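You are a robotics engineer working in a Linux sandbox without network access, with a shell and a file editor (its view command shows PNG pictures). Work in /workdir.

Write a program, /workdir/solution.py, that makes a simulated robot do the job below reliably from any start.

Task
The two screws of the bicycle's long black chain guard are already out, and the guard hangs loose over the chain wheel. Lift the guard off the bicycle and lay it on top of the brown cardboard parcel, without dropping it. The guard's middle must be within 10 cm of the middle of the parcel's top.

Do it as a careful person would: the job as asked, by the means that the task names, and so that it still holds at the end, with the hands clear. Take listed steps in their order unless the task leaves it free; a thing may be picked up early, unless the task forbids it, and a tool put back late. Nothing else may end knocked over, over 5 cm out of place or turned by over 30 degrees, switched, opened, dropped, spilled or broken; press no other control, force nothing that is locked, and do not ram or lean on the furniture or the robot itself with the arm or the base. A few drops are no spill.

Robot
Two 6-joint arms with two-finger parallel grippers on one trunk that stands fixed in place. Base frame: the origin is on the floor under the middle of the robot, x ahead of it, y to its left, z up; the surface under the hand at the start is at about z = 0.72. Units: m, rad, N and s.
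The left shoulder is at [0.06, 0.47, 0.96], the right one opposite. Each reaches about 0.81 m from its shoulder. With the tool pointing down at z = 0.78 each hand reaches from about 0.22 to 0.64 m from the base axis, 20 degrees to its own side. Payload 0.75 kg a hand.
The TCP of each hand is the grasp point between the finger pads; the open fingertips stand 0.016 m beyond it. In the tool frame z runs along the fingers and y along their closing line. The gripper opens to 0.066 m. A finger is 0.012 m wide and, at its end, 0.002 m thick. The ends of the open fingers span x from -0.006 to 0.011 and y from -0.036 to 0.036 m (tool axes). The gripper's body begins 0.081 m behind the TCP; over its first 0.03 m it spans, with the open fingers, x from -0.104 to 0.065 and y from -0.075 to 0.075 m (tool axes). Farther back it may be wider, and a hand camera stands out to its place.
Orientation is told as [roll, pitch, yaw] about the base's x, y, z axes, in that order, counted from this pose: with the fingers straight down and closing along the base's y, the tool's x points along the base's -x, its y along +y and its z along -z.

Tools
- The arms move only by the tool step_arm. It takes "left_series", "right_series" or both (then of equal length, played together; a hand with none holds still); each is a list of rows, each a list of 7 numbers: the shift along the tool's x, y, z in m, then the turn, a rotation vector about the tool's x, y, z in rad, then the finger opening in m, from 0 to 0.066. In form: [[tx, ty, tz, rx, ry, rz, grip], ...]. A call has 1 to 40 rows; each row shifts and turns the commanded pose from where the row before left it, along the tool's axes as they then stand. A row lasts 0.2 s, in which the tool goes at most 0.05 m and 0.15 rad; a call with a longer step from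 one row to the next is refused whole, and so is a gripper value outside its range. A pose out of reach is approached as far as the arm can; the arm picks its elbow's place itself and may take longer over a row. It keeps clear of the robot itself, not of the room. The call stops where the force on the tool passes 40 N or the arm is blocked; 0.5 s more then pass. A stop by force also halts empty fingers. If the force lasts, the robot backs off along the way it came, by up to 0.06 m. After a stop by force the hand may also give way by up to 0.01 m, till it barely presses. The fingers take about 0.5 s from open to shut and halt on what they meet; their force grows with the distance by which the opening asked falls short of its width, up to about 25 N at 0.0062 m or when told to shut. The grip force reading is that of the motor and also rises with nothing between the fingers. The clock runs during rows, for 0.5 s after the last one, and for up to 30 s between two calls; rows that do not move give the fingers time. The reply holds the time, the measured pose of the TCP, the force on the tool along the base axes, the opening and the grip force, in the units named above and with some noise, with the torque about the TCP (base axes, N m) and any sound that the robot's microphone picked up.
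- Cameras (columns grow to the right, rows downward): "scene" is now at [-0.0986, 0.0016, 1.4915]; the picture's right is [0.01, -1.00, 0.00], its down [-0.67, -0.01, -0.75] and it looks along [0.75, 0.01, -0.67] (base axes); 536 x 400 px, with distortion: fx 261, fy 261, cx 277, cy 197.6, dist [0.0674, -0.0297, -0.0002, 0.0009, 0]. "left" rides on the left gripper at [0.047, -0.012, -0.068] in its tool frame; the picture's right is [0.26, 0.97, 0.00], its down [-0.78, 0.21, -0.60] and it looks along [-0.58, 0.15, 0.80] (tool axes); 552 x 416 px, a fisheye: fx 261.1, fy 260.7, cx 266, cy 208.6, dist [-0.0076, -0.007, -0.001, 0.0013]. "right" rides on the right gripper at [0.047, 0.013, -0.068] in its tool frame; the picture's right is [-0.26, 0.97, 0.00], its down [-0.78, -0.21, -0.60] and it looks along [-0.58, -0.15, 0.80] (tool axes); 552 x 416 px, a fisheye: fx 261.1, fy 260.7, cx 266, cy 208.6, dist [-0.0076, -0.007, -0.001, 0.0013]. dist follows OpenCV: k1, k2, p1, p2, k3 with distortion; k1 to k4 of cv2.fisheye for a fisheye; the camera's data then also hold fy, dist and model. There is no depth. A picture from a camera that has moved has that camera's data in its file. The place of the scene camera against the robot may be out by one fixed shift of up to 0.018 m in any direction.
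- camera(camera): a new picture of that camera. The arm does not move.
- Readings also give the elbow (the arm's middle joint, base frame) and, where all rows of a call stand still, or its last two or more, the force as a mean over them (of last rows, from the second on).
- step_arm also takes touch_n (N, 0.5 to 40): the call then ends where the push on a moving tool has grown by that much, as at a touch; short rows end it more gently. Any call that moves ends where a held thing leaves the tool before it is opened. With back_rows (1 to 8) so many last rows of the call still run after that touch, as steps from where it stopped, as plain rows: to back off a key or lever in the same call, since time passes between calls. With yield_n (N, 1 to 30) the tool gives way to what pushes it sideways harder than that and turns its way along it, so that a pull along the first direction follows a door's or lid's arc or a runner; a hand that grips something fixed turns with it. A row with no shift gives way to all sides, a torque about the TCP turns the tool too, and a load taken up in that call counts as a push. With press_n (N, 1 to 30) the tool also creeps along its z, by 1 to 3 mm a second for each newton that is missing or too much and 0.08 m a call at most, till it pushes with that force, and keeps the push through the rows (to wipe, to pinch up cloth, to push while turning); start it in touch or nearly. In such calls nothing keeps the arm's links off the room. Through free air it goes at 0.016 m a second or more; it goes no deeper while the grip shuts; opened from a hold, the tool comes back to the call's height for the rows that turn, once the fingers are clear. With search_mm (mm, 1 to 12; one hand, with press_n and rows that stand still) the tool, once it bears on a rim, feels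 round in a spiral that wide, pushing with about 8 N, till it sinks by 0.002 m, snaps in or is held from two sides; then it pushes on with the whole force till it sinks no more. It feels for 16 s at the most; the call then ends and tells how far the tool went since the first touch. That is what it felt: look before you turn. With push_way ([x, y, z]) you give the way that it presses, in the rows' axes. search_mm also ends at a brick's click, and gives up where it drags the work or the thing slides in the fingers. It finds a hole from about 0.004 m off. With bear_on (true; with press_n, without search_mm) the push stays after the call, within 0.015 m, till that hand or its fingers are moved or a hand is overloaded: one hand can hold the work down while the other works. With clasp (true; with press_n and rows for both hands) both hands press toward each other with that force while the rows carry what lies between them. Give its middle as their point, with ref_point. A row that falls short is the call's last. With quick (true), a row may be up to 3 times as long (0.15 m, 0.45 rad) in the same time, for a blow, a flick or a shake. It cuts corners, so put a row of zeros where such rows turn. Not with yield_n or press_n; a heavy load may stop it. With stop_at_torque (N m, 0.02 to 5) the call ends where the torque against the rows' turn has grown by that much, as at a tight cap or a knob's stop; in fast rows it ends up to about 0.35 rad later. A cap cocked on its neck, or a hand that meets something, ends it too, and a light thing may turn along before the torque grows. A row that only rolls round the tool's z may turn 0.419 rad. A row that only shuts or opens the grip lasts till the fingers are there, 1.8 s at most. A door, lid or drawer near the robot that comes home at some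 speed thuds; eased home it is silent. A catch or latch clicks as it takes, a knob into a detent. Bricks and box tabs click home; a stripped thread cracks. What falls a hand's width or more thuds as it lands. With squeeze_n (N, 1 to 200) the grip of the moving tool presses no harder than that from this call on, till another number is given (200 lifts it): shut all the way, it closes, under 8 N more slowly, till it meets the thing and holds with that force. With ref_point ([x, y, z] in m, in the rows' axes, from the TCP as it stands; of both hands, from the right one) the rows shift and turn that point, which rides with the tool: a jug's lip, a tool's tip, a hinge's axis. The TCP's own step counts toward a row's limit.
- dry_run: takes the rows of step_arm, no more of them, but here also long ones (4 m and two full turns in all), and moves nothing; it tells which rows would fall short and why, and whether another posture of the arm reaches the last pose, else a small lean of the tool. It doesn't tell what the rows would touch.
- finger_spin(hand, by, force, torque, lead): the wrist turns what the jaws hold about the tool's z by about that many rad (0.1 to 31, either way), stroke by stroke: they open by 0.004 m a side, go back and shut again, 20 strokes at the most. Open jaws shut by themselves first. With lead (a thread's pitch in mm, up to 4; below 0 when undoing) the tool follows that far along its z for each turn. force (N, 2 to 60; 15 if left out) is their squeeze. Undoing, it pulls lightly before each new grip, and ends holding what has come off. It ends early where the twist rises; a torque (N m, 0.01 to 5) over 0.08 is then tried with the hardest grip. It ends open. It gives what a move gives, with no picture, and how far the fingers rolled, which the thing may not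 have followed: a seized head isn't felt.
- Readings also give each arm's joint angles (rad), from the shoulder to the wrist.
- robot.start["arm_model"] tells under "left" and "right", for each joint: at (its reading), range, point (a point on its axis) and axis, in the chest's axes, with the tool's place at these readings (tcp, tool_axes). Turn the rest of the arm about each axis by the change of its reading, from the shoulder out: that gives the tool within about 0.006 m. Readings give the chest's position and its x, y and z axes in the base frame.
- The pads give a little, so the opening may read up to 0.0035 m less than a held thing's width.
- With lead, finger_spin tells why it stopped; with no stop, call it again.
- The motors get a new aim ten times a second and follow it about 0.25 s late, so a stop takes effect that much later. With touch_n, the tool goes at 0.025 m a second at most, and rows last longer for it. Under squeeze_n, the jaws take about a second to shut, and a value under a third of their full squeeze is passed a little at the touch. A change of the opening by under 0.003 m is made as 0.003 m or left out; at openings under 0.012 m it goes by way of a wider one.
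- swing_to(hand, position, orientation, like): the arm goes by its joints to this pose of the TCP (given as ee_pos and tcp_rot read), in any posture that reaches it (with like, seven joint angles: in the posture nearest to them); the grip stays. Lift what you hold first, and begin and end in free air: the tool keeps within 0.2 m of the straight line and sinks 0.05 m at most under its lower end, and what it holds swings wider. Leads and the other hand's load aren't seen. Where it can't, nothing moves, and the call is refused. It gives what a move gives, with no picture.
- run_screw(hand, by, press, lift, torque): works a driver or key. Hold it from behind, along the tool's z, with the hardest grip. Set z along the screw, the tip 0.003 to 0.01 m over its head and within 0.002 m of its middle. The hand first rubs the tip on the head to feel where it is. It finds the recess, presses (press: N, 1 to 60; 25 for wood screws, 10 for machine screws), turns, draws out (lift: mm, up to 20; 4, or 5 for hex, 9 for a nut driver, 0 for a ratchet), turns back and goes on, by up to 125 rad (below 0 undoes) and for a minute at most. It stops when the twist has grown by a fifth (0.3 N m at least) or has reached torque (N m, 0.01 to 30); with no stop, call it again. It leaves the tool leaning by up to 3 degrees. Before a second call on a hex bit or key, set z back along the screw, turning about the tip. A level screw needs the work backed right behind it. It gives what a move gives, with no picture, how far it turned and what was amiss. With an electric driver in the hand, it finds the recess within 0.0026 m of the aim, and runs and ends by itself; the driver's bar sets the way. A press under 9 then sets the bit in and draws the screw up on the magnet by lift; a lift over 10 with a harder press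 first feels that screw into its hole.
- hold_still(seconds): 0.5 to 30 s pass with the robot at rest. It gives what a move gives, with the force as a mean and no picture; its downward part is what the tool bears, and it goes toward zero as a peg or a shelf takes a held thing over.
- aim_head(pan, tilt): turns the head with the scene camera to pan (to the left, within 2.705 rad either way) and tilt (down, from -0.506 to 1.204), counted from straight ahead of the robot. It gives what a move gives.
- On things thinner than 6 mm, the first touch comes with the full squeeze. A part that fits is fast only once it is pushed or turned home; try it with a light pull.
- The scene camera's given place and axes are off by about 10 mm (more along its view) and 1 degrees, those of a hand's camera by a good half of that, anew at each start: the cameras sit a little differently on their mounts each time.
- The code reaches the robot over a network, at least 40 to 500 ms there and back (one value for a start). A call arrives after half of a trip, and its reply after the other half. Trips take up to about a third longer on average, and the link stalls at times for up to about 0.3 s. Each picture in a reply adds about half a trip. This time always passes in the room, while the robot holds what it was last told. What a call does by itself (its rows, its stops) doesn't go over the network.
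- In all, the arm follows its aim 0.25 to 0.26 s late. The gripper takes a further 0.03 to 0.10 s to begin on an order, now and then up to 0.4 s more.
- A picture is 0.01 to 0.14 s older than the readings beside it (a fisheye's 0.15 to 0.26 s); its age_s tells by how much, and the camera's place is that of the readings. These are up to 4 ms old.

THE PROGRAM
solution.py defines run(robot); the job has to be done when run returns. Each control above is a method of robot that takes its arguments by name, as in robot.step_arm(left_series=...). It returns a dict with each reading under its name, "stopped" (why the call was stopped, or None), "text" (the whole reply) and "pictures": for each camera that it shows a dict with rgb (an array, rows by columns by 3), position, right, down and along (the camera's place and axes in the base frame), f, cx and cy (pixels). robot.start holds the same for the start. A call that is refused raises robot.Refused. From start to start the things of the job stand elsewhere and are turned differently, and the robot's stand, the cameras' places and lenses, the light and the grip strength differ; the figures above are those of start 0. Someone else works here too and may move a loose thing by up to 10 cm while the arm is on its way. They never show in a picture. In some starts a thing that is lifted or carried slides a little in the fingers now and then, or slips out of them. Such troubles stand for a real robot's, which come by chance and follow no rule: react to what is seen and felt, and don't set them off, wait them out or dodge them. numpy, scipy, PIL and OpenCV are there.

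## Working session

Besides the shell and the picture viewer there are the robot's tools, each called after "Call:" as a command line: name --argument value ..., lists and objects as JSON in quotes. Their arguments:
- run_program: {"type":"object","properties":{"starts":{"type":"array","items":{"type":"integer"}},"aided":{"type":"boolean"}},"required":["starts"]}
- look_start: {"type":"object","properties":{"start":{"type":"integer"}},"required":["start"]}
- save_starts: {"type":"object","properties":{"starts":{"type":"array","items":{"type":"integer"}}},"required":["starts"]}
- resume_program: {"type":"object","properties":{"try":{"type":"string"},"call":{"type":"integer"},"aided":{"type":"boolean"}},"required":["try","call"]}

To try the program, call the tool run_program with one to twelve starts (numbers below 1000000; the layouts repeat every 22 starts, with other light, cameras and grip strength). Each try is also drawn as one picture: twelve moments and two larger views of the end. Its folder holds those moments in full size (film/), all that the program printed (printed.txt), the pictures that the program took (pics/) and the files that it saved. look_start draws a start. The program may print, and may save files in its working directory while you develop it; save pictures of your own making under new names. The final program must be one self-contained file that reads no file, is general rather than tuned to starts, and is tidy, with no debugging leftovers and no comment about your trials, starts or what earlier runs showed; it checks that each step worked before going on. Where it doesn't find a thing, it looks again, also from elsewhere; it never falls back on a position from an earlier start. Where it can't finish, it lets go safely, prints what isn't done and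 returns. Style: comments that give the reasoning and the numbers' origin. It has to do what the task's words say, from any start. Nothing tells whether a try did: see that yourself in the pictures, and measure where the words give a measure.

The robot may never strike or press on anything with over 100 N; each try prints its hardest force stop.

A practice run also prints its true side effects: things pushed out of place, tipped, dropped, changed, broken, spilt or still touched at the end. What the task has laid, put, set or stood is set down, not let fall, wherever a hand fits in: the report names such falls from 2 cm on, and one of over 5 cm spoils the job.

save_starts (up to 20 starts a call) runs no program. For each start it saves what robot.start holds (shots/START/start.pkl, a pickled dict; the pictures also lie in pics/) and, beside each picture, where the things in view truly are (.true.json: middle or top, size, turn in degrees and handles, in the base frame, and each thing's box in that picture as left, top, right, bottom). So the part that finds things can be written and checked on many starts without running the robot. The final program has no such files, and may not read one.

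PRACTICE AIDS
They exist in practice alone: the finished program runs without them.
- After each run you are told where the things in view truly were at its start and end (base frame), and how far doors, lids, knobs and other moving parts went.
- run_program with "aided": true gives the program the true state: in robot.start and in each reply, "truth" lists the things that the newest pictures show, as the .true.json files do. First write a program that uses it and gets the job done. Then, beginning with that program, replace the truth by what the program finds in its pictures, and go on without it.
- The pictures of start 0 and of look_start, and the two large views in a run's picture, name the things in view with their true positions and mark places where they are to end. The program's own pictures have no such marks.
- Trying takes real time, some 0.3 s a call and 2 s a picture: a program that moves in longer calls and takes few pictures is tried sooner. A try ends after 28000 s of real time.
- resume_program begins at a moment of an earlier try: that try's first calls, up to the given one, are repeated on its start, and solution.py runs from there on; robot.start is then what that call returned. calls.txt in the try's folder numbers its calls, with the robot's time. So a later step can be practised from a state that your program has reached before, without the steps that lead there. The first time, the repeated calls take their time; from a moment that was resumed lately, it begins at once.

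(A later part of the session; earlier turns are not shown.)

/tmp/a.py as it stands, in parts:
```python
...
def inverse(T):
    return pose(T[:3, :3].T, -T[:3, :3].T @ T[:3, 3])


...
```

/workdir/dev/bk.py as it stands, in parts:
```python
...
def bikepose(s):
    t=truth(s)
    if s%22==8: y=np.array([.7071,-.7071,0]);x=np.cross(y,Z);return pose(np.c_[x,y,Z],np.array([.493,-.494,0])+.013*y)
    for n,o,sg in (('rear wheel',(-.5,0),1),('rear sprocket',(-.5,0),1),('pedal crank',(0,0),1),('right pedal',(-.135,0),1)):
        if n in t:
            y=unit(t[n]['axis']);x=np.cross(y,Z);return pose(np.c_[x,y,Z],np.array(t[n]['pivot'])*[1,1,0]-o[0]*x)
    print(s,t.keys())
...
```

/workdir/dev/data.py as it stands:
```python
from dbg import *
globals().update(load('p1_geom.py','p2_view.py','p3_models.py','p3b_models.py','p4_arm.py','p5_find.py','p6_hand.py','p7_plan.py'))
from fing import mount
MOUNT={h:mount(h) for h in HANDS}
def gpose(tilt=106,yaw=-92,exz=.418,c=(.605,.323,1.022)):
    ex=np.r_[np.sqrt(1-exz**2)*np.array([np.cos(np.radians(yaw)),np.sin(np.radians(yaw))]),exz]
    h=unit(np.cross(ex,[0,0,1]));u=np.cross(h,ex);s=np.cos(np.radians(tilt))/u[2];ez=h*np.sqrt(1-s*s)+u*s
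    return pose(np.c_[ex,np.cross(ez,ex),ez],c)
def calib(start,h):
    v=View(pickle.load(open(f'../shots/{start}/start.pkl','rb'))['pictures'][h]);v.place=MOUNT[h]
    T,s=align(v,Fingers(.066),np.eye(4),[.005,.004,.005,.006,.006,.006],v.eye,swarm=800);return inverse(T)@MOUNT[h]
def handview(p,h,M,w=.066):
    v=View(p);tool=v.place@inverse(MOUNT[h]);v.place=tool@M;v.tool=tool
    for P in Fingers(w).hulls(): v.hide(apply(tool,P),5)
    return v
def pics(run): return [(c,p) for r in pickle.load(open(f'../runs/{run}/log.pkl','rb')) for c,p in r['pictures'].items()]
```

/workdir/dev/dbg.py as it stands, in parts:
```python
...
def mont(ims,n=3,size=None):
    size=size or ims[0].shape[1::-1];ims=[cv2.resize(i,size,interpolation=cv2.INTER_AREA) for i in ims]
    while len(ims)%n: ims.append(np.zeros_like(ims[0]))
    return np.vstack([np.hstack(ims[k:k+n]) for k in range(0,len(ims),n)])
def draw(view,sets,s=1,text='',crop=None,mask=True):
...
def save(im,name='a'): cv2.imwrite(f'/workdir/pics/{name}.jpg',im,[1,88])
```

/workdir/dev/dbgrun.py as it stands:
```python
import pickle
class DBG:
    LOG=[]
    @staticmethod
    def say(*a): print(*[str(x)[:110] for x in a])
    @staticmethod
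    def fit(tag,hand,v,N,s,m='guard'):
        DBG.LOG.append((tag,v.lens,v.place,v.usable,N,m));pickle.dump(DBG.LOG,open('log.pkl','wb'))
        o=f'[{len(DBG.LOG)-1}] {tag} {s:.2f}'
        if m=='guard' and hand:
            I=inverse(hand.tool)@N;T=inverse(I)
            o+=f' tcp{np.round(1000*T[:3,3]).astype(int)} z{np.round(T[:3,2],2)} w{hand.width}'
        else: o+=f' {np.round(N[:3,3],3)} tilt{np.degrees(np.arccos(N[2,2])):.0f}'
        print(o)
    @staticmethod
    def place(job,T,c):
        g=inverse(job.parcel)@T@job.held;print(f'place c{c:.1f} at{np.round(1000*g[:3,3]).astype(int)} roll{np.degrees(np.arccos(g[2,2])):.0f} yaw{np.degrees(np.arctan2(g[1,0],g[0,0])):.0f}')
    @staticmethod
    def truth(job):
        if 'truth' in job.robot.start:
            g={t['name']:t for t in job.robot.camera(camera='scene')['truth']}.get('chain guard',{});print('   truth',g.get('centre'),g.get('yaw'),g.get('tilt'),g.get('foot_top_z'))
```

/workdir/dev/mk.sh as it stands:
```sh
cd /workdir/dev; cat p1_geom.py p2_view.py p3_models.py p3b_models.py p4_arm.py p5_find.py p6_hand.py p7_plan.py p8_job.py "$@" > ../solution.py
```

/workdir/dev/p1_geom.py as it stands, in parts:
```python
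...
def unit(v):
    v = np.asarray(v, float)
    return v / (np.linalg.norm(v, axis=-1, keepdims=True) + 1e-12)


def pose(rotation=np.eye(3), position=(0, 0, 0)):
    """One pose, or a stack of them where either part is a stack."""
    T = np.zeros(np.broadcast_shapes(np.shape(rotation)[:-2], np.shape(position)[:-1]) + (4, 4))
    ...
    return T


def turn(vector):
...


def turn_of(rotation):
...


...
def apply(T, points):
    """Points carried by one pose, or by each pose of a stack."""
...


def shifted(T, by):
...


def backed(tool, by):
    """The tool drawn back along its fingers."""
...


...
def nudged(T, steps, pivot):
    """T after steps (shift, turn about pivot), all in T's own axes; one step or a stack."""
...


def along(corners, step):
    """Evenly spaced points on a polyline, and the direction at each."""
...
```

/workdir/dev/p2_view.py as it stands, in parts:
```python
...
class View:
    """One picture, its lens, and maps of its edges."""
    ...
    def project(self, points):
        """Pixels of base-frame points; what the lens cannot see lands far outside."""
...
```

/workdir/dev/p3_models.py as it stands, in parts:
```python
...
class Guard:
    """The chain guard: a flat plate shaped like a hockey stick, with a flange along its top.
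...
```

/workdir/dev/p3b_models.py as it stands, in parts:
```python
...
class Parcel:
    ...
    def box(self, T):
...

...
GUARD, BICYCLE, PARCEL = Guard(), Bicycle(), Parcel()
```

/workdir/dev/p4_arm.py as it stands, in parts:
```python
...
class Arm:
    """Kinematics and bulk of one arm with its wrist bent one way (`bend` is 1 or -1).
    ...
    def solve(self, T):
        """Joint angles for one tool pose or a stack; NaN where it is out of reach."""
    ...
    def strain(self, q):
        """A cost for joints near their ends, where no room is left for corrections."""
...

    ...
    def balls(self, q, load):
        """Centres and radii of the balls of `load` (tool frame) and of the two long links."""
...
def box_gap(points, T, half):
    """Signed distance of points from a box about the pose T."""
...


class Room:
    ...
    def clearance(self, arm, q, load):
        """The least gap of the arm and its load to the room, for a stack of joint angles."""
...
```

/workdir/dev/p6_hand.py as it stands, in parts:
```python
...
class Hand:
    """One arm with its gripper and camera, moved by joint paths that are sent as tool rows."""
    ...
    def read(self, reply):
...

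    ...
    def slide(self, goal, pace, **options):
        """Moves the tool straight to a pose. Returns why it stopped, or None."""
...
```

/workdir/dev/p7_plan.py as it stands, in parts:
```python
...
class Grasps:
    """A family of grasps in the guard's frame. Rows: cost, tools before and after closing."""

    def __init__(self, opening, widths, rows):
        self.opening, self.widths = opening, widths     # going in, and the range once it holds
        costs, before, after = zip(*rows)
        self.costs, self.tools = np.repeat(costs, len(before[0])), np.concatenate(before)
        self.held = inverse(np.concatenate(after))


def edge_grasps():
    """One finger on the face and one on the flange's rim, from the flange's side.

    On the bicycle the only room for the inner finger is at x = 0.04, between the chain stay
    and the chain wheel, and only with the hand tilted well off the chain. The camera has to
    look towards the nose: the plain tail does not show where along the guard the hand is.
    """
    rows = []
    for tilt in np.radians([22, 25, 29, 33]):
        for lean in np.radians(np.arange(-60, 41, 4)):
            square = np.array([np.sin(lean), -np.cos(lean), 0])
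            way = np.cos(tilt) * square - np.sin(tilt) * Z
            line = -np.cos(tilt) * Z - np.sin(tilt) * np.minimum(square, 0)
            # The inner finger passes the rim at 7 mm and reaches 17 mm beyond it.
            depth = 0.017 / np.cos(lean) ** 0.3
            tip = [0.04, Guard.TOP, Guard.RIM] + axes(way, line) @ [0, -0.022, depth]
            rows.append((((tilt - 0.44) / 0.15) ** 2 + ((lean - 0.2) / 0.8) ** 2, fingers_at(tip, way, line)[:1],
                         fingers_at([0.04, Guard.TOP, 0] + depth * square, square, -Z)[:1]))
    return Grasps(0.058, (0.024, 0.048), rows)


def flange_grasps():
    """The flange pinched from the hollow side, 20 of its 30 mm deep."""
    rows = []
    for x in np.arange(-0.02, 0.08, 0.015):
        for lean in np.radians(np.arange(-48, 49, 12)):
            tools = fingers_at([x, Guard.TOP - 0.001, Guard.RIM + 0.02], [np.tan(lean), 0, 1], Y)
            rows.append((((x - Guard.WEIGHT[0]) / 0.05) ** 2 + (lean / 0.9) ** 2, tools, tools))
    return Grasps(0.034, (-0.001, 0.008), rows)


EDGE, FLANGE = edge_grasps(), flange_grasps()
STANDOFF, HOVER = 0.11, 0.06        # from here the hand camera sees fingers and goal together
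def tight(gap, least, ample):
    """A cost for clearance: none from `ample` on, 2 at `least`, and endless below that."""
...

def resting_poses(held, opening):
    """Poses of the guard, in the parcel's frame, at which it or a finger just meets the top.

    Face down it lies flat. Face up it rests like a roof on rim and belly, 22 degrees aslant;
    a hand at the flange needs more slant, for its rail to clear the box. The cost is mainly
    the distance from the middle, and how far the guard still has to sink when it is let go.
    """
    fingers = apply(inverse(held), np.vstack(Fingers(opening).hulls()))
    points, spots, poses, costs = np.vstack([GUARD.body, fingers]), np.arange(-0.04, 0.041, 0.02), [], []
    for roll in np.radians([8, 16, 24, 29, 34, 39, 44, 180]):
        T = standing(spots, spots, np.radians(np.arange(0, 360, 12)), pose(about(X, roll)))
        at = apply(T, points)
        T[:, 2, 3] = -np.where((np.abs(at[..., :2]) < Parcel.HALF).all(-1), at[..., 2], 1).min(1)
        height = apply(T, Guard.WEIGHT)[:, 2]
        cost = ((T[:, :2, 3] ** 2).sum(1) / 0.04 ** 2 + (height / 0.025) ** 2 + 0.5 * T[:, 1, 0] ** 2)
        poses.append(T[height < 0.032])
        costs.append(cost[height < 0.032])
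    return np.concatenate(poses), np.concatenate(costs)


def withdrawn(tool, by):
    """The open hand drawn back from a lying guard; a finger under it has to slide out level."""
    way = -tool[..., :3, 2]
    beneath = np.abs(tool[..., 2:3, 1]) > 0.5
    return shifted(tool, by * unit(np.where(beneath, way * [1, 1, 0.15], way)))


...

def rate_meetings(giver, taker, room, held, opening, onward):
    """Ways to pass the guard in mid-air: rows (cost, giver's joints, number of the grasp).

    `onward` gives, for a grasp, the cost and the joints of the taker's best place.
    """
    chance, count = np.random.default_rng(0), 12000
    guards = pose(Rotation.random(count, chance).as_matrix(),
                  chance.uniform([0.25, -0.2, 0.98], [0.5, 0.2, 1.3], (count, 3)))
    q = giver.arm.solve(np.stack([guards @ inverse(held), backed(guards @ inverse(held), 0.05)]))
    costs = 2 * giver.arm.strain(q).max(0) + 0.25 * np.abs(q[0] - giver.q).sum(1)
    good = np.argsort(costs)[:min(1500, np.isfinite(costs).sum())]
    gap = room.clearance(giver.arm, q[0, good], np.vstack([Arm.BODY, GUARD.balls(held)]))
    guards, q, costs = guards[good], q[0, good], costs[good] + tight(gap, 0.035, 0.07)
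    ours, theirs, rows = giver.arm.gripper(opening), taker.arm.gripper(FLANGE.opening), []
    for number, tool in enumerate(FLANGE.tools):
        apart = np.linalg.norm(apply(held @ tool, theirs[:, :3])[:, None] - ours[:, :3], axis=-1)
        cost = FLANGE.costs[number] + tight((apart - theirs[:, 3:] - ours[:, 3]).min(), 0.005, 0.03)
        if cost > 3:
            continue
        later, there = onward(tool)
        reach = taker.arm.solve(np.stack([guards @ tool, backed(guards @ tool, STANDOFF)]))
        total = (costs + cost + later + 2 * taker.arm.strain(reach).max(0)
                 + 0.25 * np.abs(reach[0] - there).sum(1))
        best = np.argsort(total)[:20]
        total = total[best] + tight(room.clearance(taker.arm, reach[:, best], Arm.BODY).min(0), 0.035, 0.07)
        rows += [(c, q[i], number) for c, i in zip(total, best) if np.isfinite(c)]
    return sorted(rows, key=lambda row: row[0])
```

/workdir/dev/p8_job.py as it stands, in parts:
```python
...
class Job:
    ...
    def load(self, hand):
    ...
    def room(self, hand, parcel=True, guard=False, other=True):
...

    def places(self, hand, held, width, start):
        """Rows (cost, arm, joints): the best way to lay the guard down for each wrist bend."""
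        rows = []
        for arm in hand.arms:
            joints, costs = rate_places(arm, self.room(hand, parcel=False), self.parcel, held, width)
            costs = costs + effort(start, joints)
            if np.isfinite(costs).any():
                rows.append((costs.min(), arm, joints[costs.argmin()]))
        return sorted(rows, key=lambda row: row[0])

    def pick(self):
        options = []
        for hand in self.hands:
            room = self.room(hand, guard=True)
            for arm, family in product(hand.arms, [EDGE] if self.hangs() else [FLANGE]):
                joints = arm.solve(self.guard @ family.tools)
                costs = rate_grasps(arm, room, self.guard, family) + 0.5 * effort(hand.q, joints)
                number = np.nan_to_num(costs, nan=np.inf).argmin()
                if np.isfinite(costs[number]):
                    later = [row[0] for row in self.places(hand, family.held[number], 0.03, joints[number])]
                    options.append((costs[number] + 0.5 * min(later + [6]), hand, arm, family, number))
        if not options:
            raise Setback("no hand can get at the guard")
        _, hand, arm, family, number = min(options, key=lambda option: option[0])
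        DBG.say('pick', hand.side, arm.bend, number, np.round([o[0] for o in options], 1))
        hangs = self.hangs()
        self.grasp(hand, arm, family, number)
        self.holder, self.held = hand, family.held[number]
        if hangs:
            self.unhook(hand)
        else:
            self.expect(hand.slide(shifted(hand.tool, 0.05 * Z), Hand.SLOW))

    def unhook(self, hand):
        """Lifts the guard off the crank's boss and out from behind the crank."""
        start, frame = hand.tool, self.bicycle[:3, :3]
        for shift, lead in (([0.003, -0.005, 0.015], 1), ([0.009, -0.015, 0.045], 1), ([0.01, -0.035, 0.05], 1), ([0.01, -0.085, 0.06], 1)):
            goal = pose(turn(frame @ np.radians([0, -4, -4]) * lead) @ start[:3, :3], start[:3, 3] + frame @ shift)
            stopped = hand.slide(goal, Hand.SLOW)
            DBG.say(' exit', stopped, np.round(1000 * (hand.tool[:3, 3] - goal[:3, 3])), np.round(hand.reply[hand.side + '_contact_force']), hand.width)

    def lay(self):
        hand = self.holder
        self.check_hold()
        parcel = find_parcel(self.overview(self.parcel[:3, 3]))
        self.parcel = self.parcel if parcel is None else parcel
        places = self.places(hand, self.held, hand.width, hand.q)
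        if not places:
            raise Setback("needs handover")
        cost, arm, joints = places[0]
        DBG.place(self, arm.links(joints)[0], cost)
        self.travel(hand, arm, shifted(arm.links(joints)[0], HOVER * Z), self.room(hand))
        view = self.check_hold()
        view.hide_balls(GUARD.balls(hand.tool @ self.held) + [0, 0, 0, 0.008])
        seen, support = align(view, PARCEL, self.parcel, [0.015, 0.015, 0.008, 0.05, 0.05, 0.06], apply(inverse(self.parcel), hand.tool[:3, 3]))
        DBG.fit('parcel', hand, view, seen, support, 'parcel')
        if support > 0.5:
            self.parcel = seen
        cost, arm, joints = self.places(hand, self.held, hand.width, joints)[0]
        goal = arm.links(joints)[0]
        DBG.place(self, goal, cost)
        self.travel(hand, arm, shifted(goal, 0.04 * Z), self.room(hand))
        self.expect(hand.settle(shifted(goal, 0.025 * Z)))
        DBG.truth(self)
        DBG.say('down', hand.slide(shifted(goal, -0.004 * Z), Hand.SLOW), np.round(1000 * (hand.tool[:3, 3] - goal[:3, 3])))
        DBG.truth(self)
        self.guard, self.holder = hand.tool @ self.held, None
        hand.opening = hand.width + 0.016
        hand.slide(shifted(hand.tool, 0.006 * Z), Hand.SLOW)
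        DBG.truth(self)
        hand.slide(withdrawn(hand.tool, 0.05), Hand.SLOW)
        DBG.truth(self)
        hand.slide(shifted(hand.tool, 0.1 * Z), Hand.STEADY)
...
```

Call:
run_program --starts '[0,6]' --aided true

```text
start 0: the program ran to its end; ended at 71 s after 33 calls; force stops 0; side effects: chain guard was dropped, not set down; picture: runs/018_start0/film.png
truly, at the start (base frame, m): chain guard middle [0.605, 0.323, 1.022], turned -92.0 degrees; parcel middle [0.441, -0.056, 0.795], turned 61.0 degrees; rear guard bracket middle [0.599, 0.437, 1.11], turned to 0.0 degrees (shut 0.0, open 0.0); right pedal middle [0.512, 0.332, 0.942], turned to 0.0 degrees (shut 0.0, open 360.0); front wheel middle [0.622, -0.421, 1.063], turned to -0.6 degrees (shut 0.0, open 360.0); rear sprocket middle [0.615, 0.697, 1.112], turned to -2.3 degrees (shut 0.0, open 360.0); rear brake stirrup middle [0.659, 0.342, 1.053], slid to -0.0 (shut 0.0, open 0.004); rear wheel middle [0.662, 0.697, 1.112], turned to 0.0 degrees (shut 0.0, open 360.0); flat screwdriver middle [0.406, -0.474, 0.731], turned -30.0 degrees
truly, at the end (base frame, m): chain guard middle [0.271, 0.012, 0.736], turned 59.0 degrees; parcel middle [0.441, -0.056, 0.795], turned 61.0 degrees; front guard bracket middle [0.607, 0.1, 1.087], turned to 0.0 degrees (shut 0.0, open 0.0); right pedal middle [0.512, 0.327, 0.937], turned to 0.0 degrees (shut 0.0, open 360.0); front wheel middle [0.621, -0.421, 1.062], turned to -0.6 degrees (shut 0.0, open 360.0); pedal crank middle [0.648, 0.197, 1.058], turned to -3.2 degrees (shut 0.0, open 360.0); long brake rod middle [0.638, 0.015, 1.269], slid to -0.0 (shut -0.001, open 0.005); flat screwdriver middle [0.406, -0.474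, 0.731], turned -30.0 degrees; rear brake stirrup middle [0.659, 0.342, 1.053], slid to -0.0 (shut 0.0, open 0.004)
truly, parts that move: rear guard bracket turns from 0 (shut) to 0 (open) degrees: 0 at the start, 0 to 0 on the way, -0 at the end; right pedal turns from 0 (shut) to 360 (open) degrees: 0 at the start, 0 to 0 on the way, 0 at the end; front wheel turns from 0 (shut) to 360 (open) degrees: -0.6 at the start, -0.6 to -0.6 on the way, -0.6 at the end; rear sprocket turns from 0 (shut) to 360 (open) degrees: -2.3 at the start, -7.8 to -2.3 on the way, -7.8 at the end; rear brake stirrup slides from 0 (shut) to 4 (open) mm: -0 at the start, -0 to -0 on the way, -0 at the end; rear wheel turns from 0 (shut) to 360 (open) degrees: 0 at the start, 0 to 0 on the way, 0 at the end; pedal crank turns from 0 (shut) to 360 (open) degrees: -1 at the start, -3.2 to -1 on the way, -3.2 at the end; long brake rod slides from -1 (shut) to 5 (open) mm: -0 at the start, -0 to -0 on the way, -0 at the end
pick left 1 41 [1.4 1.9]
way 2 [ 0.  -0.3  1.6 -0.   1.9  0. ] [ 0.2 -0.1  1.6  0.3  0.8 -1.3]
[0] grasp 0.78 tcp[ 42 149  48] z[ 0.02 -0.91 -0.42] w0.0581
[1] grasp 0.78 tcp[41 82 23] z[-0.01 -0.91 -0.42] w0.0581
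width 0.0396
 exit None [  2.   4. -12.] [  8.  -2. -13.] 0.0374
 exit None [-2. -4.  1.] [  4.  -1. -10.] 0.0297
 exit None [1. 0. 3.] [22. -4.  4.] 0.0297
 exit None [-1. -0.  2.] [18. -4.  4.] 0.0297
[2] hold 0.75 tcp[43 57  0] z[ 0.05 -1.    0.05] w0.0297
place c1.9 at[ 0 20 -4] roll29 yaw0
way 4 [ 0.3 -0.1  1.7  0.3  0.7 -1.3] [ 1.1  0.4  1.8 -1.7  0.6 -2.7]
[3] hold 0.95 tcp[43 57  1] z[ 0.06 -1.   -0.02] w0.0297
[4] parcel 0.91 [ 0.446 -0.057  0.872] tilt1
place c1.0 at[ 0 20 -1] roll24 yaw0
way 2 [ 1.1  0.4  1.8 -1.6  0.6 -2.8] [ 1.1  0.4  1.8 -1.8  0.6 -2.6]
   truth [0.425, -0.047, 0.89] 61.0 25 [0.852, 0.929]
down None [-0. -1.  2.]
   truth [0.425, -0.047, 0.868] 61.0 25 [0.829, 0.906]
   truth [0.424, -0.047, 0.865] 61.0 26 [0.819, 0.911]
   truth [0.387, -0.019, 0.865] 70.0 26 [0.821, 0.91]

start 6: the program ran to its end; ended at 67 s after 33 calls; force stops 1, the hardest at 40 N; side effects: none; picture: runs/018_start6/film.png
truly, at the start (base frame, m): chain guard middle [0.655, 0.273, 1.022], turned -92.0 degrees; parcel middle [0.466, -0.122, 0.795], turned -155.0 degrees; rear guard bracket middle [0.649, 0.387, 1.11], turned to 0.0 degrees (shut 0.0, open 0.0); front wheel middle [0.672, -0.471, 1.063], turned to -0.6 degrees (shut 0.0, open 360.0); right pedal middle [0.562, 0.282, 0.942], turned to 0.0 degrees (shut 0.0, open 360.0); stand catch middle [0.63, 0.681, 1.092], turned to -0.0 degrees (shut 0.0, open 90.0); rear sprocket middle [0.665, 0.647, 1.112], turned to -2.3 degrees (shut 0.0, open 360.0); flat screwdriver middle [0.456, -0.524, 0.731], turned -30.0 degrees; rear wheel middle [0.712, 0.647, 1.112], turned to 0.0 degrees (shut 0.0, open 360.0)
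truly, at the end (base frame, m): chain guard middle [0.487, -0.114, 0.866], turned 13.0 degrees; parcel middle [0.466, -0.122, 0.795], turned -155.0 degrees; front guard bracket middle [0.657, 0.05, 1.087], turned to 0.0 degrees (shut 0.0, open 0.0); right pedal middle [0.562, 0.205, 0.89], turned to 0.0 degrees (shut 0.0, open 360.0); pedal crank middle [0.698, 0.147, 1.058], turned to -31.2 degrees (shut 0.0, open 360.0); long brake rod middle [0.688, -0.035, 1.269], slid to -0.0 (shut -0.001, open 0.005); rear brake stirrup middle [0.709, 0.292, 1.053], slid to -0.0 (shut 0.0, open 0.004); front wheel middle [0.671, -0.471, 1.062], turned to -0.6 degrees (shut 0.0, open 360.0); rear guard bracket middle [0.649, 0.387, 1.11], turned to -0.0 degrees (shut 0.0, open 0.0); spray bottle trigger middle [0.53, -0.783, 0.945], turned to -0.0 degrees (shut 0.0, open 20.0); flat screwdriver middle [0.456, -0.524, 0.731], turned -30.0 degrees; left pedal middle [0.86, 0.089, 1.227], turned to 0.0 degrees (shut 0.0, open 360.0)
truly, parts that move: rear guard bracket turns from 0 (shut) to 0 (open) degrees: 0 at the start, 0 to 0 on the way, -0 at the end; front wheel turns from 0 (shut) to 360 (open) degrees: -0.6 at the start, -0.6 to -0.6 on the way, -0.6 at the end; right pedal turns from 0 (shut) to 360 (open) degrees: 0 at the start, 0 to 0 on the way, 0 at the end; stand catch turns from 0 (shut) to 90 (open) degrees: -0 at the start, -0 to -0 on the way, -0 at the end; rear sprocket turns from 0 (shut) to 360 (open) degrees: -2.3 at the start, -74.9 to -2.3 on the way, -74.9 at the end; rear wheel turns from 0 (shut) to 360 (open) degrees: 0 at the start, 0 to 0 on the way, 0 at the end; rear brake stirrup slides from 0 (shut) to 4 (open) mm: -0 at the start, -0 to -0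 on the way, -0 at the end; pedal crank turns from 0 (shut) to 360 (open) degrees: -1 at the start, -31.2 to -1 on the way, -31.2 at the end
pick left 1 40 [1.3 2.2]
way 2 [ 0.  -0.3  1.6  0.   1.9  0. ] [ 0.3  0.1  1.4  0.1  0.9 -1.2]
[0] grasp 0.76 tcp[ 41 142  46] z[-0.09 -0.91 -0.4 ] w0.0581
[1] grasp 0.74 tcp[44 87 24] z[-0.05 -0.9  -0.43] w0.0581
width 0.0397
 exit None [  3.   3. -13.] [17. -5. -6.] 0.0381
 exit None [  8.  10. -32.] [ 20.   1. -16.] 0.0346
 exit stopped in row 7 (left hand): the force on the tool passed its limit at 40 N (the readings are from after the  [ 25.  12. -36.] [-6.  1. -5.] 0.0338
 exit None [  1.  -1. -10.] [20. -7.  2.] 0.0311
[2] hold 0.74 tcp[43 56 -1] z[ 0.06 -1.   -0.05] w0.0311
place c1.5 at[ 0  0 -2] roll29 yaw-12
way 4 [ 0.4  0.1  1.5  0.1  0.7 -1.2] [0.7 0.7 1.2 1.  0.5 0.3]
[3] hold 0.93 tcp[43 59  0] z[ 0.1  -0.99 -0.06] w0.0308
[4] parcel 0.91 [ 0.476 -0.114  0.873] tilt4
place c0.8 at[ 0  0 -4] roll29 yaw-12
way 2 [0.7 0.7 1.2 1.  0.5 0.3] [0.7 0.7 1.2 1.2 0.5 0.1]
   truth [0.488, -0.113, 0.888] 14.0 28 [0.837, 0.939]
down None [ 1. -1.  3.]
   truth [0.487, -0.114, 0.866] 13.0 27 [0.818, 0.913]
   truth [0.487, -0.114, 0.865] 13.0 25 [0.823, 0.908]
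   truth [0.487, -0.114, 0.866] 13.0 21 [0.832, 0.9]
```

```bash
cd /workdir; for s in 0 44 88 110; do cat runs/016_start$s/printed.txt; done; ls runs/01[2-5]*/log.pkl; cat dev/e11.py
```

```text
uns/016_start0 {'d': (0, -0.3, 0.95), 'n': 200, 'lead': (0, 0, 0)}
 [ 1  0 -9] [  9  -1 -13] 0.0385 [0.605, 0.324, 1.021] -92.0 108 [0.865, 1.178]
 [  3   1 -16] [ 16  -2 -17] 0.0367 [0.605, 0.324, 1.022] -93.0 109 [0.866, 1.177]
 [  4   2 -24] [ 25  -3 -24] 0.0356 [0.606, 0.324, 1.024] -93.0 111 [0.87, 1.177]
 [-5 -5 16] [12 -1 -5] 0.0301 [0.607, 0.318, 1.083] -94.0 129 [0.932, 1.234]
 [-1  0  4] [21 -2  2] 0.0299 [0.589, 0.323, 1.075] -92.0 128 [0.923, 1.227]
 [0 1 4] [19 -2  2] 0.0299 [0.549, 0.324, 1.075] -92.0 128 [0.925, 1.225]
ns/016_start44 {'d': (0, -0.3, 0.95), 'n': 200, 'lead': (0, -4, -4)}
 [ 0  1 -6] [  1  -2 -14] 0.0384 [0.605, 0.324, 1.022] -92.0 108 [0.866, 1.178]
 [  0   3 -10] [ -2  -2 -18] 0.0366 [0.605, 0.324, 1.024] -93.0 110 [0.87, 1.177]
 [-2 -4 -3] [10  0 -7] 0.0339 [0.606, 0.321, 1.042] -94.0 117 [0.904, 1.18]
 [-2 -3 -2] [  2  -1 -15] 0.0339 [0.604, 0.325, 1.06] -95.0 119 [0.935, 1.184]
 [ 1  2 10] [21 -2  1] 0.0312 [0.591, 0.325, 1.076] -91.0 125 [0.924, 1.228]
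 [0 3 3] [19 -2  2] 0.0312 [0.549, 0.327, 1.069] -92.0 125 [0.918, 1.219]
ns/016_start88 {'d': (0, -0.3, 0.95), 'n': 200, 'lead': (-14, 0, 0)}
 [ 2  2 -6] [-16   3  -9] 0.0355 [0.605, 0.323, 1.021] -92.0 107 [0.865, 1.178]
 [  4   3 -13] [-11   2 -18] 0.0334 [0.605, 0.324, 1.023] -93.0 109 [0.868, 1.177]
 [-3  1  0] [  5   2 -13] 0.0321 [0.601, 0.327, 1.045] -92.0 115 [0.912, 1.178]
 [-3 -5 -2] [  4   0 -11] 0.0321 [0.592, 0.324, 1.058] -90.0 113 [0.934, 1.183]
 [-1 -4  8] [23 -3  5] 0.0319 [0.57, 0.326, 1.072] -86.0 112 [0.946, 1.198]
 [2 3 5] [21 -3  4] 0.0298 [0.537, 0.327, 1.067] -83.0 116 [0.911, 1.223]
s/016_start110 {'d': (0.3, -0.35, 0.9), 'n': 15, 'lead': (0, -4, -4)}
 [ 1  4 -6] [  0  -1 -13] 0.0381 [0.605, 0.324, 1.023] -92.0 108 [0.868, 1.178]
 [  2   6 -10] [ -6   2 -20] 0.0372 [0.605, 0.324, 1.025] -93.0 109 [0.873, 1.178]
 [  5   9 -16] [  2   8 -21] 0.0363 [0.606, 0.323, 1.035] -93.0 113 [0.892, 1.178]
 [ -7 -14  15] [  4   0 -14] 0.0315 [0.604, 0.293, 1.076] -97.0 125 [0.92, 1.232]
 [-2 -3  6] [21 -4  1] 0.0315 [0.586, 0.305, 1.071] -95.0 124 [0.914, 1.228]
 [-1  1  4] [18 -2  2] 0.0315 [0.546, 0.308, 1.068] -94.0 124 [0.912, 1.224]
runs/013_start0/log.pkl
runs/014_start0/log.pkl
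runs/015_start12/log.pkl
def run(robot):
    H=Hand(robot,'left');K=Hand(robot,'right');B=truebike(robot);G=B@Bicycle.HANGING;P=trueparcel(robot)
    room=Room(np.vstack([BICYCLE.balls(B),np.c_[apply(G,GUARD.body),np.full(len(GUARD.body),.005)]]),[(shifted(P,-.075*Z),np.array([.15,.11,.075]))])
    K.grip(0);tg=apply(B,np.array([.11,-.045,1.08]))
    for f in ([1,-.5,-.6],[1,0,-.6],[1,.15,-.1]):
        peek(K,room,tg,B[:3,:3]@f,.14);snap(K)
    A=graspA(.04,26,18,.018,.021);H.opening=.056
    def go(T,f=None,pace=Hand.SLOW):
        s=H.slide(T,pace) if f is None else f(T);print('go',s,np.round(1000*(H.tool[:3,3]-T[:3,3]),1),H.reply['left_contact_force'],H.reply['left_ft_torque'])
    print(H.follow([H.arm.solve(back(G@A,.13))],Hand.FAST));G=fitlook(H,G,[.012]*3+[.04]*3)
    go(back(G@A,.04),H.settle);G=fitlook(H,G,[.006]*3+[.03]*3)
    go(G@A,H.settle)
    print(H.grip(0));snap(K);tr(robot)
    T=H.tool
    for d in ([0,0,.01],[0,0,.01],[0,-.002,.01],[0,-.005,0],[0,-.005,0],[0,-.01,0]):
        T=shifted(T,B[:3,:3]@d)
        go(T);snap(K);tr(robot)
```

```bash
cd /workdir/dev; cat ../runs/015_start12/printed.txt | cut -c1-150; python3 - <<'E'
from bk import *
L=pickle.load(open('../runs/015_start12/log.pkl','rb'));print(len(L));ims=[];B=bikepose(12)
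for i in (0,1,2,5,7,8):
    h,lens,place,us,N=L[i][:5];v=View(lens);v.place=place
    ims.append(draw(v,[],s=2.2,mask=False,text=f'{i} {h}',crop=(v.project(apply(B,np.array([.1,-.05,1.08]))),240,200)))
save(mont(ims,3))
E
```

```text
peek 0.028 0.99 4
None
peek 0.03 1.0 2
None
peek 0.028 1.0 3
None
None
  fit 0.67 rim [ -8.  29. 122.] th 24 ph 17 w 0.0559 F [1.4, -0.8, 6.8] bias [-4, -10, -2, 16, -3, -10]
go None [-0.  -1.5 -1.3] [13.1, -14.5, 0.7] [-0.12, -0.25, -0.01]
  fit 0.76 rim [ 3. 19. 38.] th 26 ph 18 w 0.0559 F [12.6, -14.0, 0.0] bias [-6, -22, 0, 29, -3, -18]
go None [-0.6  0.1 -0.9] [-0.7, 0.8, 3.7] [-0.16, -0.31, -0.06]
None
   truth [0.555, 0.073, 1.021] -92.0 107 [0.865, 1.178] [0.462, 0.077, 0.937]
go None [-1.8  1.  -8.9] [-3.3, 3.8, -12.1] [-0.18, 0.37, -0.47]
   truth [0.556, 0.074, 1.022] -93.0 110 [0.866, 1.177] [0.462, 0.067, 0.926]
go None [ -2.9   1.6 -14.2] [-14.7, 13.2, -16.0] [0.08, 0.57, -0.23]
   truth [0.558, 0.075, 1.027] -94.0 113 [0.876, 1.177] [0.463, 0.062, 0.923]
go None [-5.  -6.  -9.7] [-19.1, 16.8, -21.5] [0.18, 0.25, -0.45]
   truth [0.557, 0.072, 1.042] -94.0 118 [0.906, 1.178] [0.463, 0.062, 0.924]
go None [-1.1 -6.5 -9. ] [8.1, -13.8, -2.6] [1.05, 1.11, -0.53]
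   truth [0.557, 0.072, 1.043] -94.0 118 [0.907, 1.178] [0.463, 0.062, 0.923]
go None [ 1.8 -6.1 -9.1] [22.3, -27.4, -0.9] [0.82, 0.74, -0.5]
   truth [0.557, 0.072, 1.043] -95.0 121 [0.909, 1.177] [0.463, 0.062, 0.923]
go stopped in row 5 (left hand): the force on the tool passed its limit at 40 N (the readings are from after the stop); the commanded pose is now the 
   truth [0.557, 0.076, 1.041] -97.0 127 [0.907, 1.174] [0.462, 0.058, 0.919]
12
```

View /workdir/pics/a.jpg

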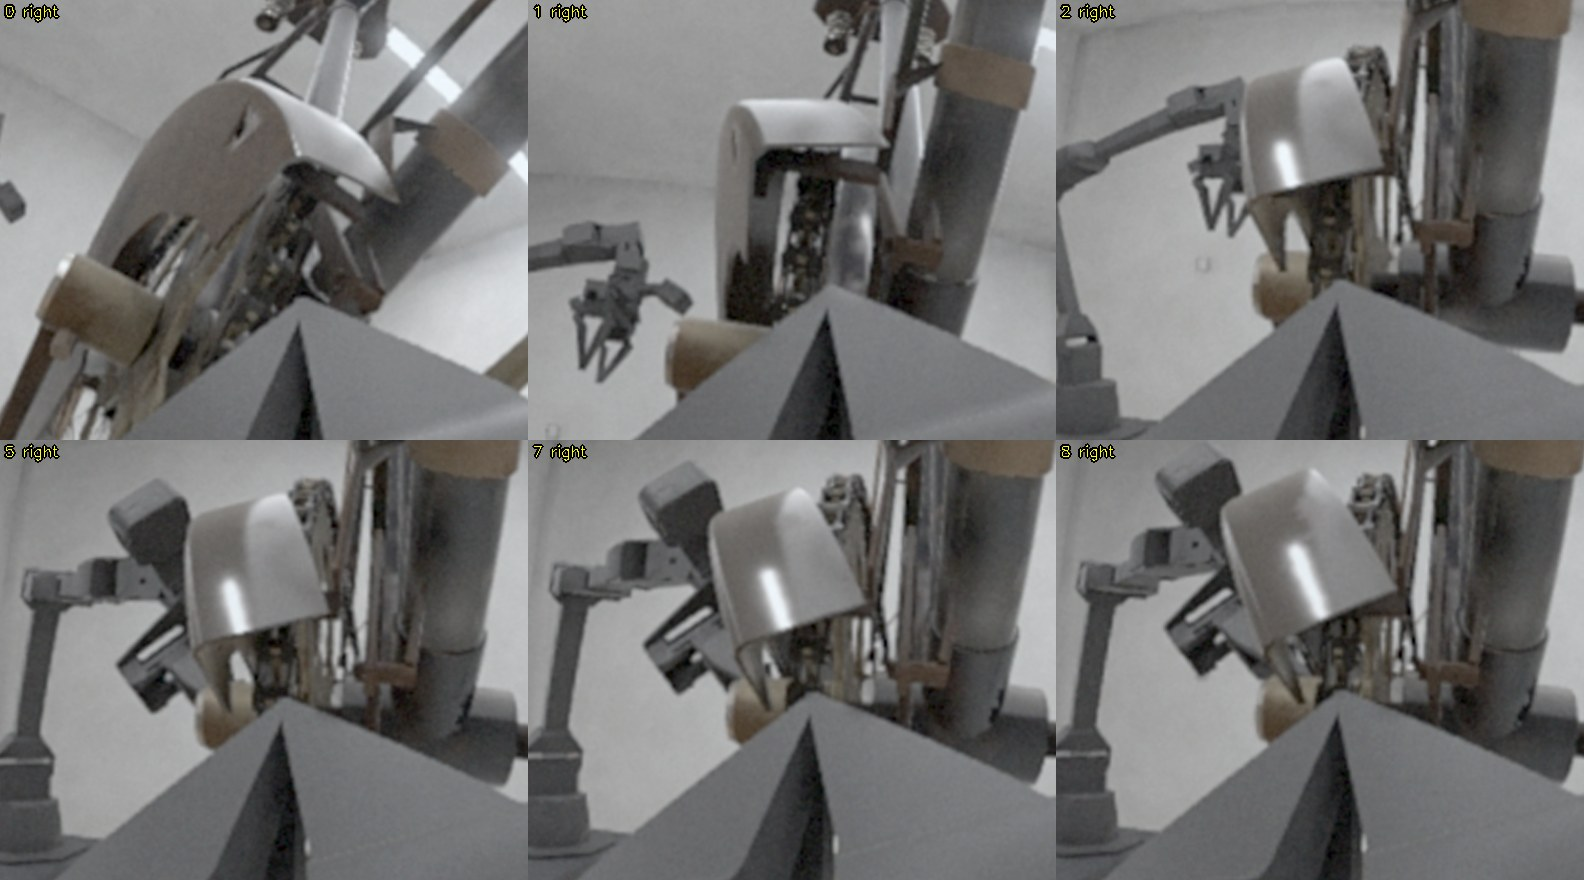

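```bash
cd /workdir/dev; python3 - <<'E'
s=open('p7_plan.py').read()
s=s.replace('''    def __init__(self, opening, widths, rows):
        self.opening, self.widths = opening, widths     # going in, and the range once it holds
''','''    def __init__(self, opening, widths, rolls, rows):
        self.opening, self.widths = opening, widths     # going in, and the range once it holds
        self.rolls = np.radians(rolls)                  # at which it lays the guard down
''')
s=s.replace('Grasps(0.058, (0.024, 0.048), rows)','Grasps(0.058, (0.024, 0.048), [25, 30, 35, 40], rows)')
s=s.replace('Grasps(0.034, (-0.001, 0.008), rows)','Grasps(0.034, (-0.001, 0.008), [180], rows)')
s=s.replace('def resting_poses(held, opening):','def resting_poses(family, held, opening):')
s=s.replace('for roll in np.radians([8, 16, 24, 29, 34, 39, 44, 180]):','for roll in family.rolls:')
a=s.index('def withdrawn');b=s.index('def rate_meetings')
s=s[:a]+'''def leaving(tool, family):
    """Tool poses on the way out from a guard that has been laid down; the fingers open first.

    With the edge grasp the rim lies on the lower pad, which would drag the guard along. So
    that finger stays put while the other opens, tips up to 50 degrees, steeper than the rim
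    can cling, and then slides out level.
    """
    if family is not EDGE:
        return np.stack([tool, backed(tool, 0.02), backed(tool, 0.05)])
    up = tool[..., :3, 1] * np.sign(tool[..., 2:3, 1])
    tip = apply(tool, np.array([0.003, 0, 0.017])) - 0.015 * up
    opened = shifted(tool, (family.opening / 2 - 0.015) * up)
    R = turn(unit(np.cross(Z, up)) * (np.radians(50) - np.arccos(up[..., 2:])))
    tipped = pose(R, tip - (R @ tip[..., None])[..., 0]) @ opened
    return np.stack([opened, tipped, shifted(tipped, -0.035 * unit(up * [1, 1, 0]))])


def rate_places(arm, room, parcel, family, held, opening):
    """Joint angles that lay the guard on the parcel, and their costs. The room lacks the parcel."""
    poses, costs = resting_poses(family, held, opening)
    tools = parcel @ poses @ inverse(held)
    q = arm.solve(np.concatenate([[shifted(tools, HOVER * Z), tools], leaving(tools, family)]))
    body = (box_gap(apply(tools, Arm.BODY[:, :3]), *PARCEL.box(parcel)) - Arm.BODY[:, 3]).min(1)
    costs = costs + 2 * arm.strain(q).max(0) + tight(body, 0, 0.015)
    good = np.isfinite(costs) & (np.abs(np.diff(q, axis=0)).max((0, 2)) < 0.9)
    gap = np.minimum(room.clearance(arm, q[:2, good], np.vstack([Arm.BODY, GUARD.balls(held)])).min(0),
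                     room.clearance(arm, q[-1, good], Arm.BODY))
    return q[1, good], costs[good] + tight(gap, 0.01, 0.05)


'''+s[b:]
open('p7_plan.py','w').write(s)

s=open('p8_job.py').read()
s=s.replace('def places(self, hand, held, width, start):','def places(self, hand, family, held, width, start):')
s=s.replace('self.parcel, held, width)','self.parcel, family, held, width)')
s=s.replace('self.places(hand, family.held[number]','self.places(hand, family, family.held[number]')
s=s.replace('self.places(hand, self.held,','self.places(hand, self.family, self.held,')
s=s.replace('self.holder, self.held = hand, family.held[number]','self.holder, self.family, self.held = hand, family, family.held[number]')
a=s.index('    def unhook');b=s.index('    def lay')
s=s[:a]+'''    def unhook(self, hand):
        """Lifts the guard off the crank's boss and out from behind the crank."""
        roll, out, yaw = DBG.variant([(12, .005, 2), (8, .005, 2), (12, .002, 4), (16, .005, 2)])
        tipped = nudged(self.guard, [0, 0.003, out, np.radians(roll), 0, 0], np.array([0.15, -0.035, Guard.FACE]))
        tipped = nudged(tipped, [0, 0, 0, 0, -np.radians(yaw), 0], np.array([0.04, 0, 0]))
        face, start = tipped[:3, 2], tipped @ inverse(self.held)
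        up, away = unit(Z - face[2] * face), -self.bicycle[:3, 1]
        for shift in (0 * up, 0.015 * up, 0.03 * up, 0.055 * up, 0.06 * up + 0.06 * away):
            goal = shifted(start, shift)
            stopped = hand.slide(goal, Hand.SLOW)
            DBG.step(self, hand, goal, stopped)

'''+s[b:]
a=s.index("        DBG.truth(self)\n        DBG.say('down'");b=s.index('def run')
s=s[:a]+'''        DBG.step(self, hand, goal, hand.slide(shifted(goal, -0.004 * Z), Hand.SLOW))
        self.guard, self.holder = hand.tool @ self.held, None
        hand.opening = self.family.opening
        for goal in leaving(hand.tool, self.family):
            DBG.step(self, hand, goal, hand.slide(goal, Hand.SLOW))
        hand.slide(shifted(hand.tool, 0.1 * Z), Hand.STEADY)


'''+s[b:]
open('p8_job.py','w').write(s)
E
cat >> dbgrun.py <<'E'
    @staticmethod
    def variant(V):
        import os,re
        k=int(re.findall(r'start(\d+)',os.getcwd())[-1])//22;print('variant',V[k%len(V)]);return V[k%len(V)]
    @staticmethod
    def step(job,hand,goal,stopped):
        o=f" {stopped[:60] if stopped else ''}{np.round(1000*(hand.tool[:3,3]-goal[:3,3])).astype(int)} {np.round(np.degrees(turn_of(hand.tool[:3,:3]@goal[:3,:3].T))).astype(int)} w{hand.width*1000:.0f}"
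        if 'truth' in job.robot.start:
            t={t['name']:t for t in job.robot.camera(camera='scene')['truth']};g=t.get('chain guard')
            if g: o+=f" {np.round(1000*np.array(g['centre'])).astype(int)} {g['yaw']:.0f} {g['tilt']} {g['foot_top_z']} cr{t.get('pedal crank',{}).get('now')}"
        print(o)
E
sed -i "s/DBG.say('way'.*/pass/" p8_job.py; sh mk.sh dbgrun.py; cd ..; python3 -c "import solution"
```

```text
(no output)
```

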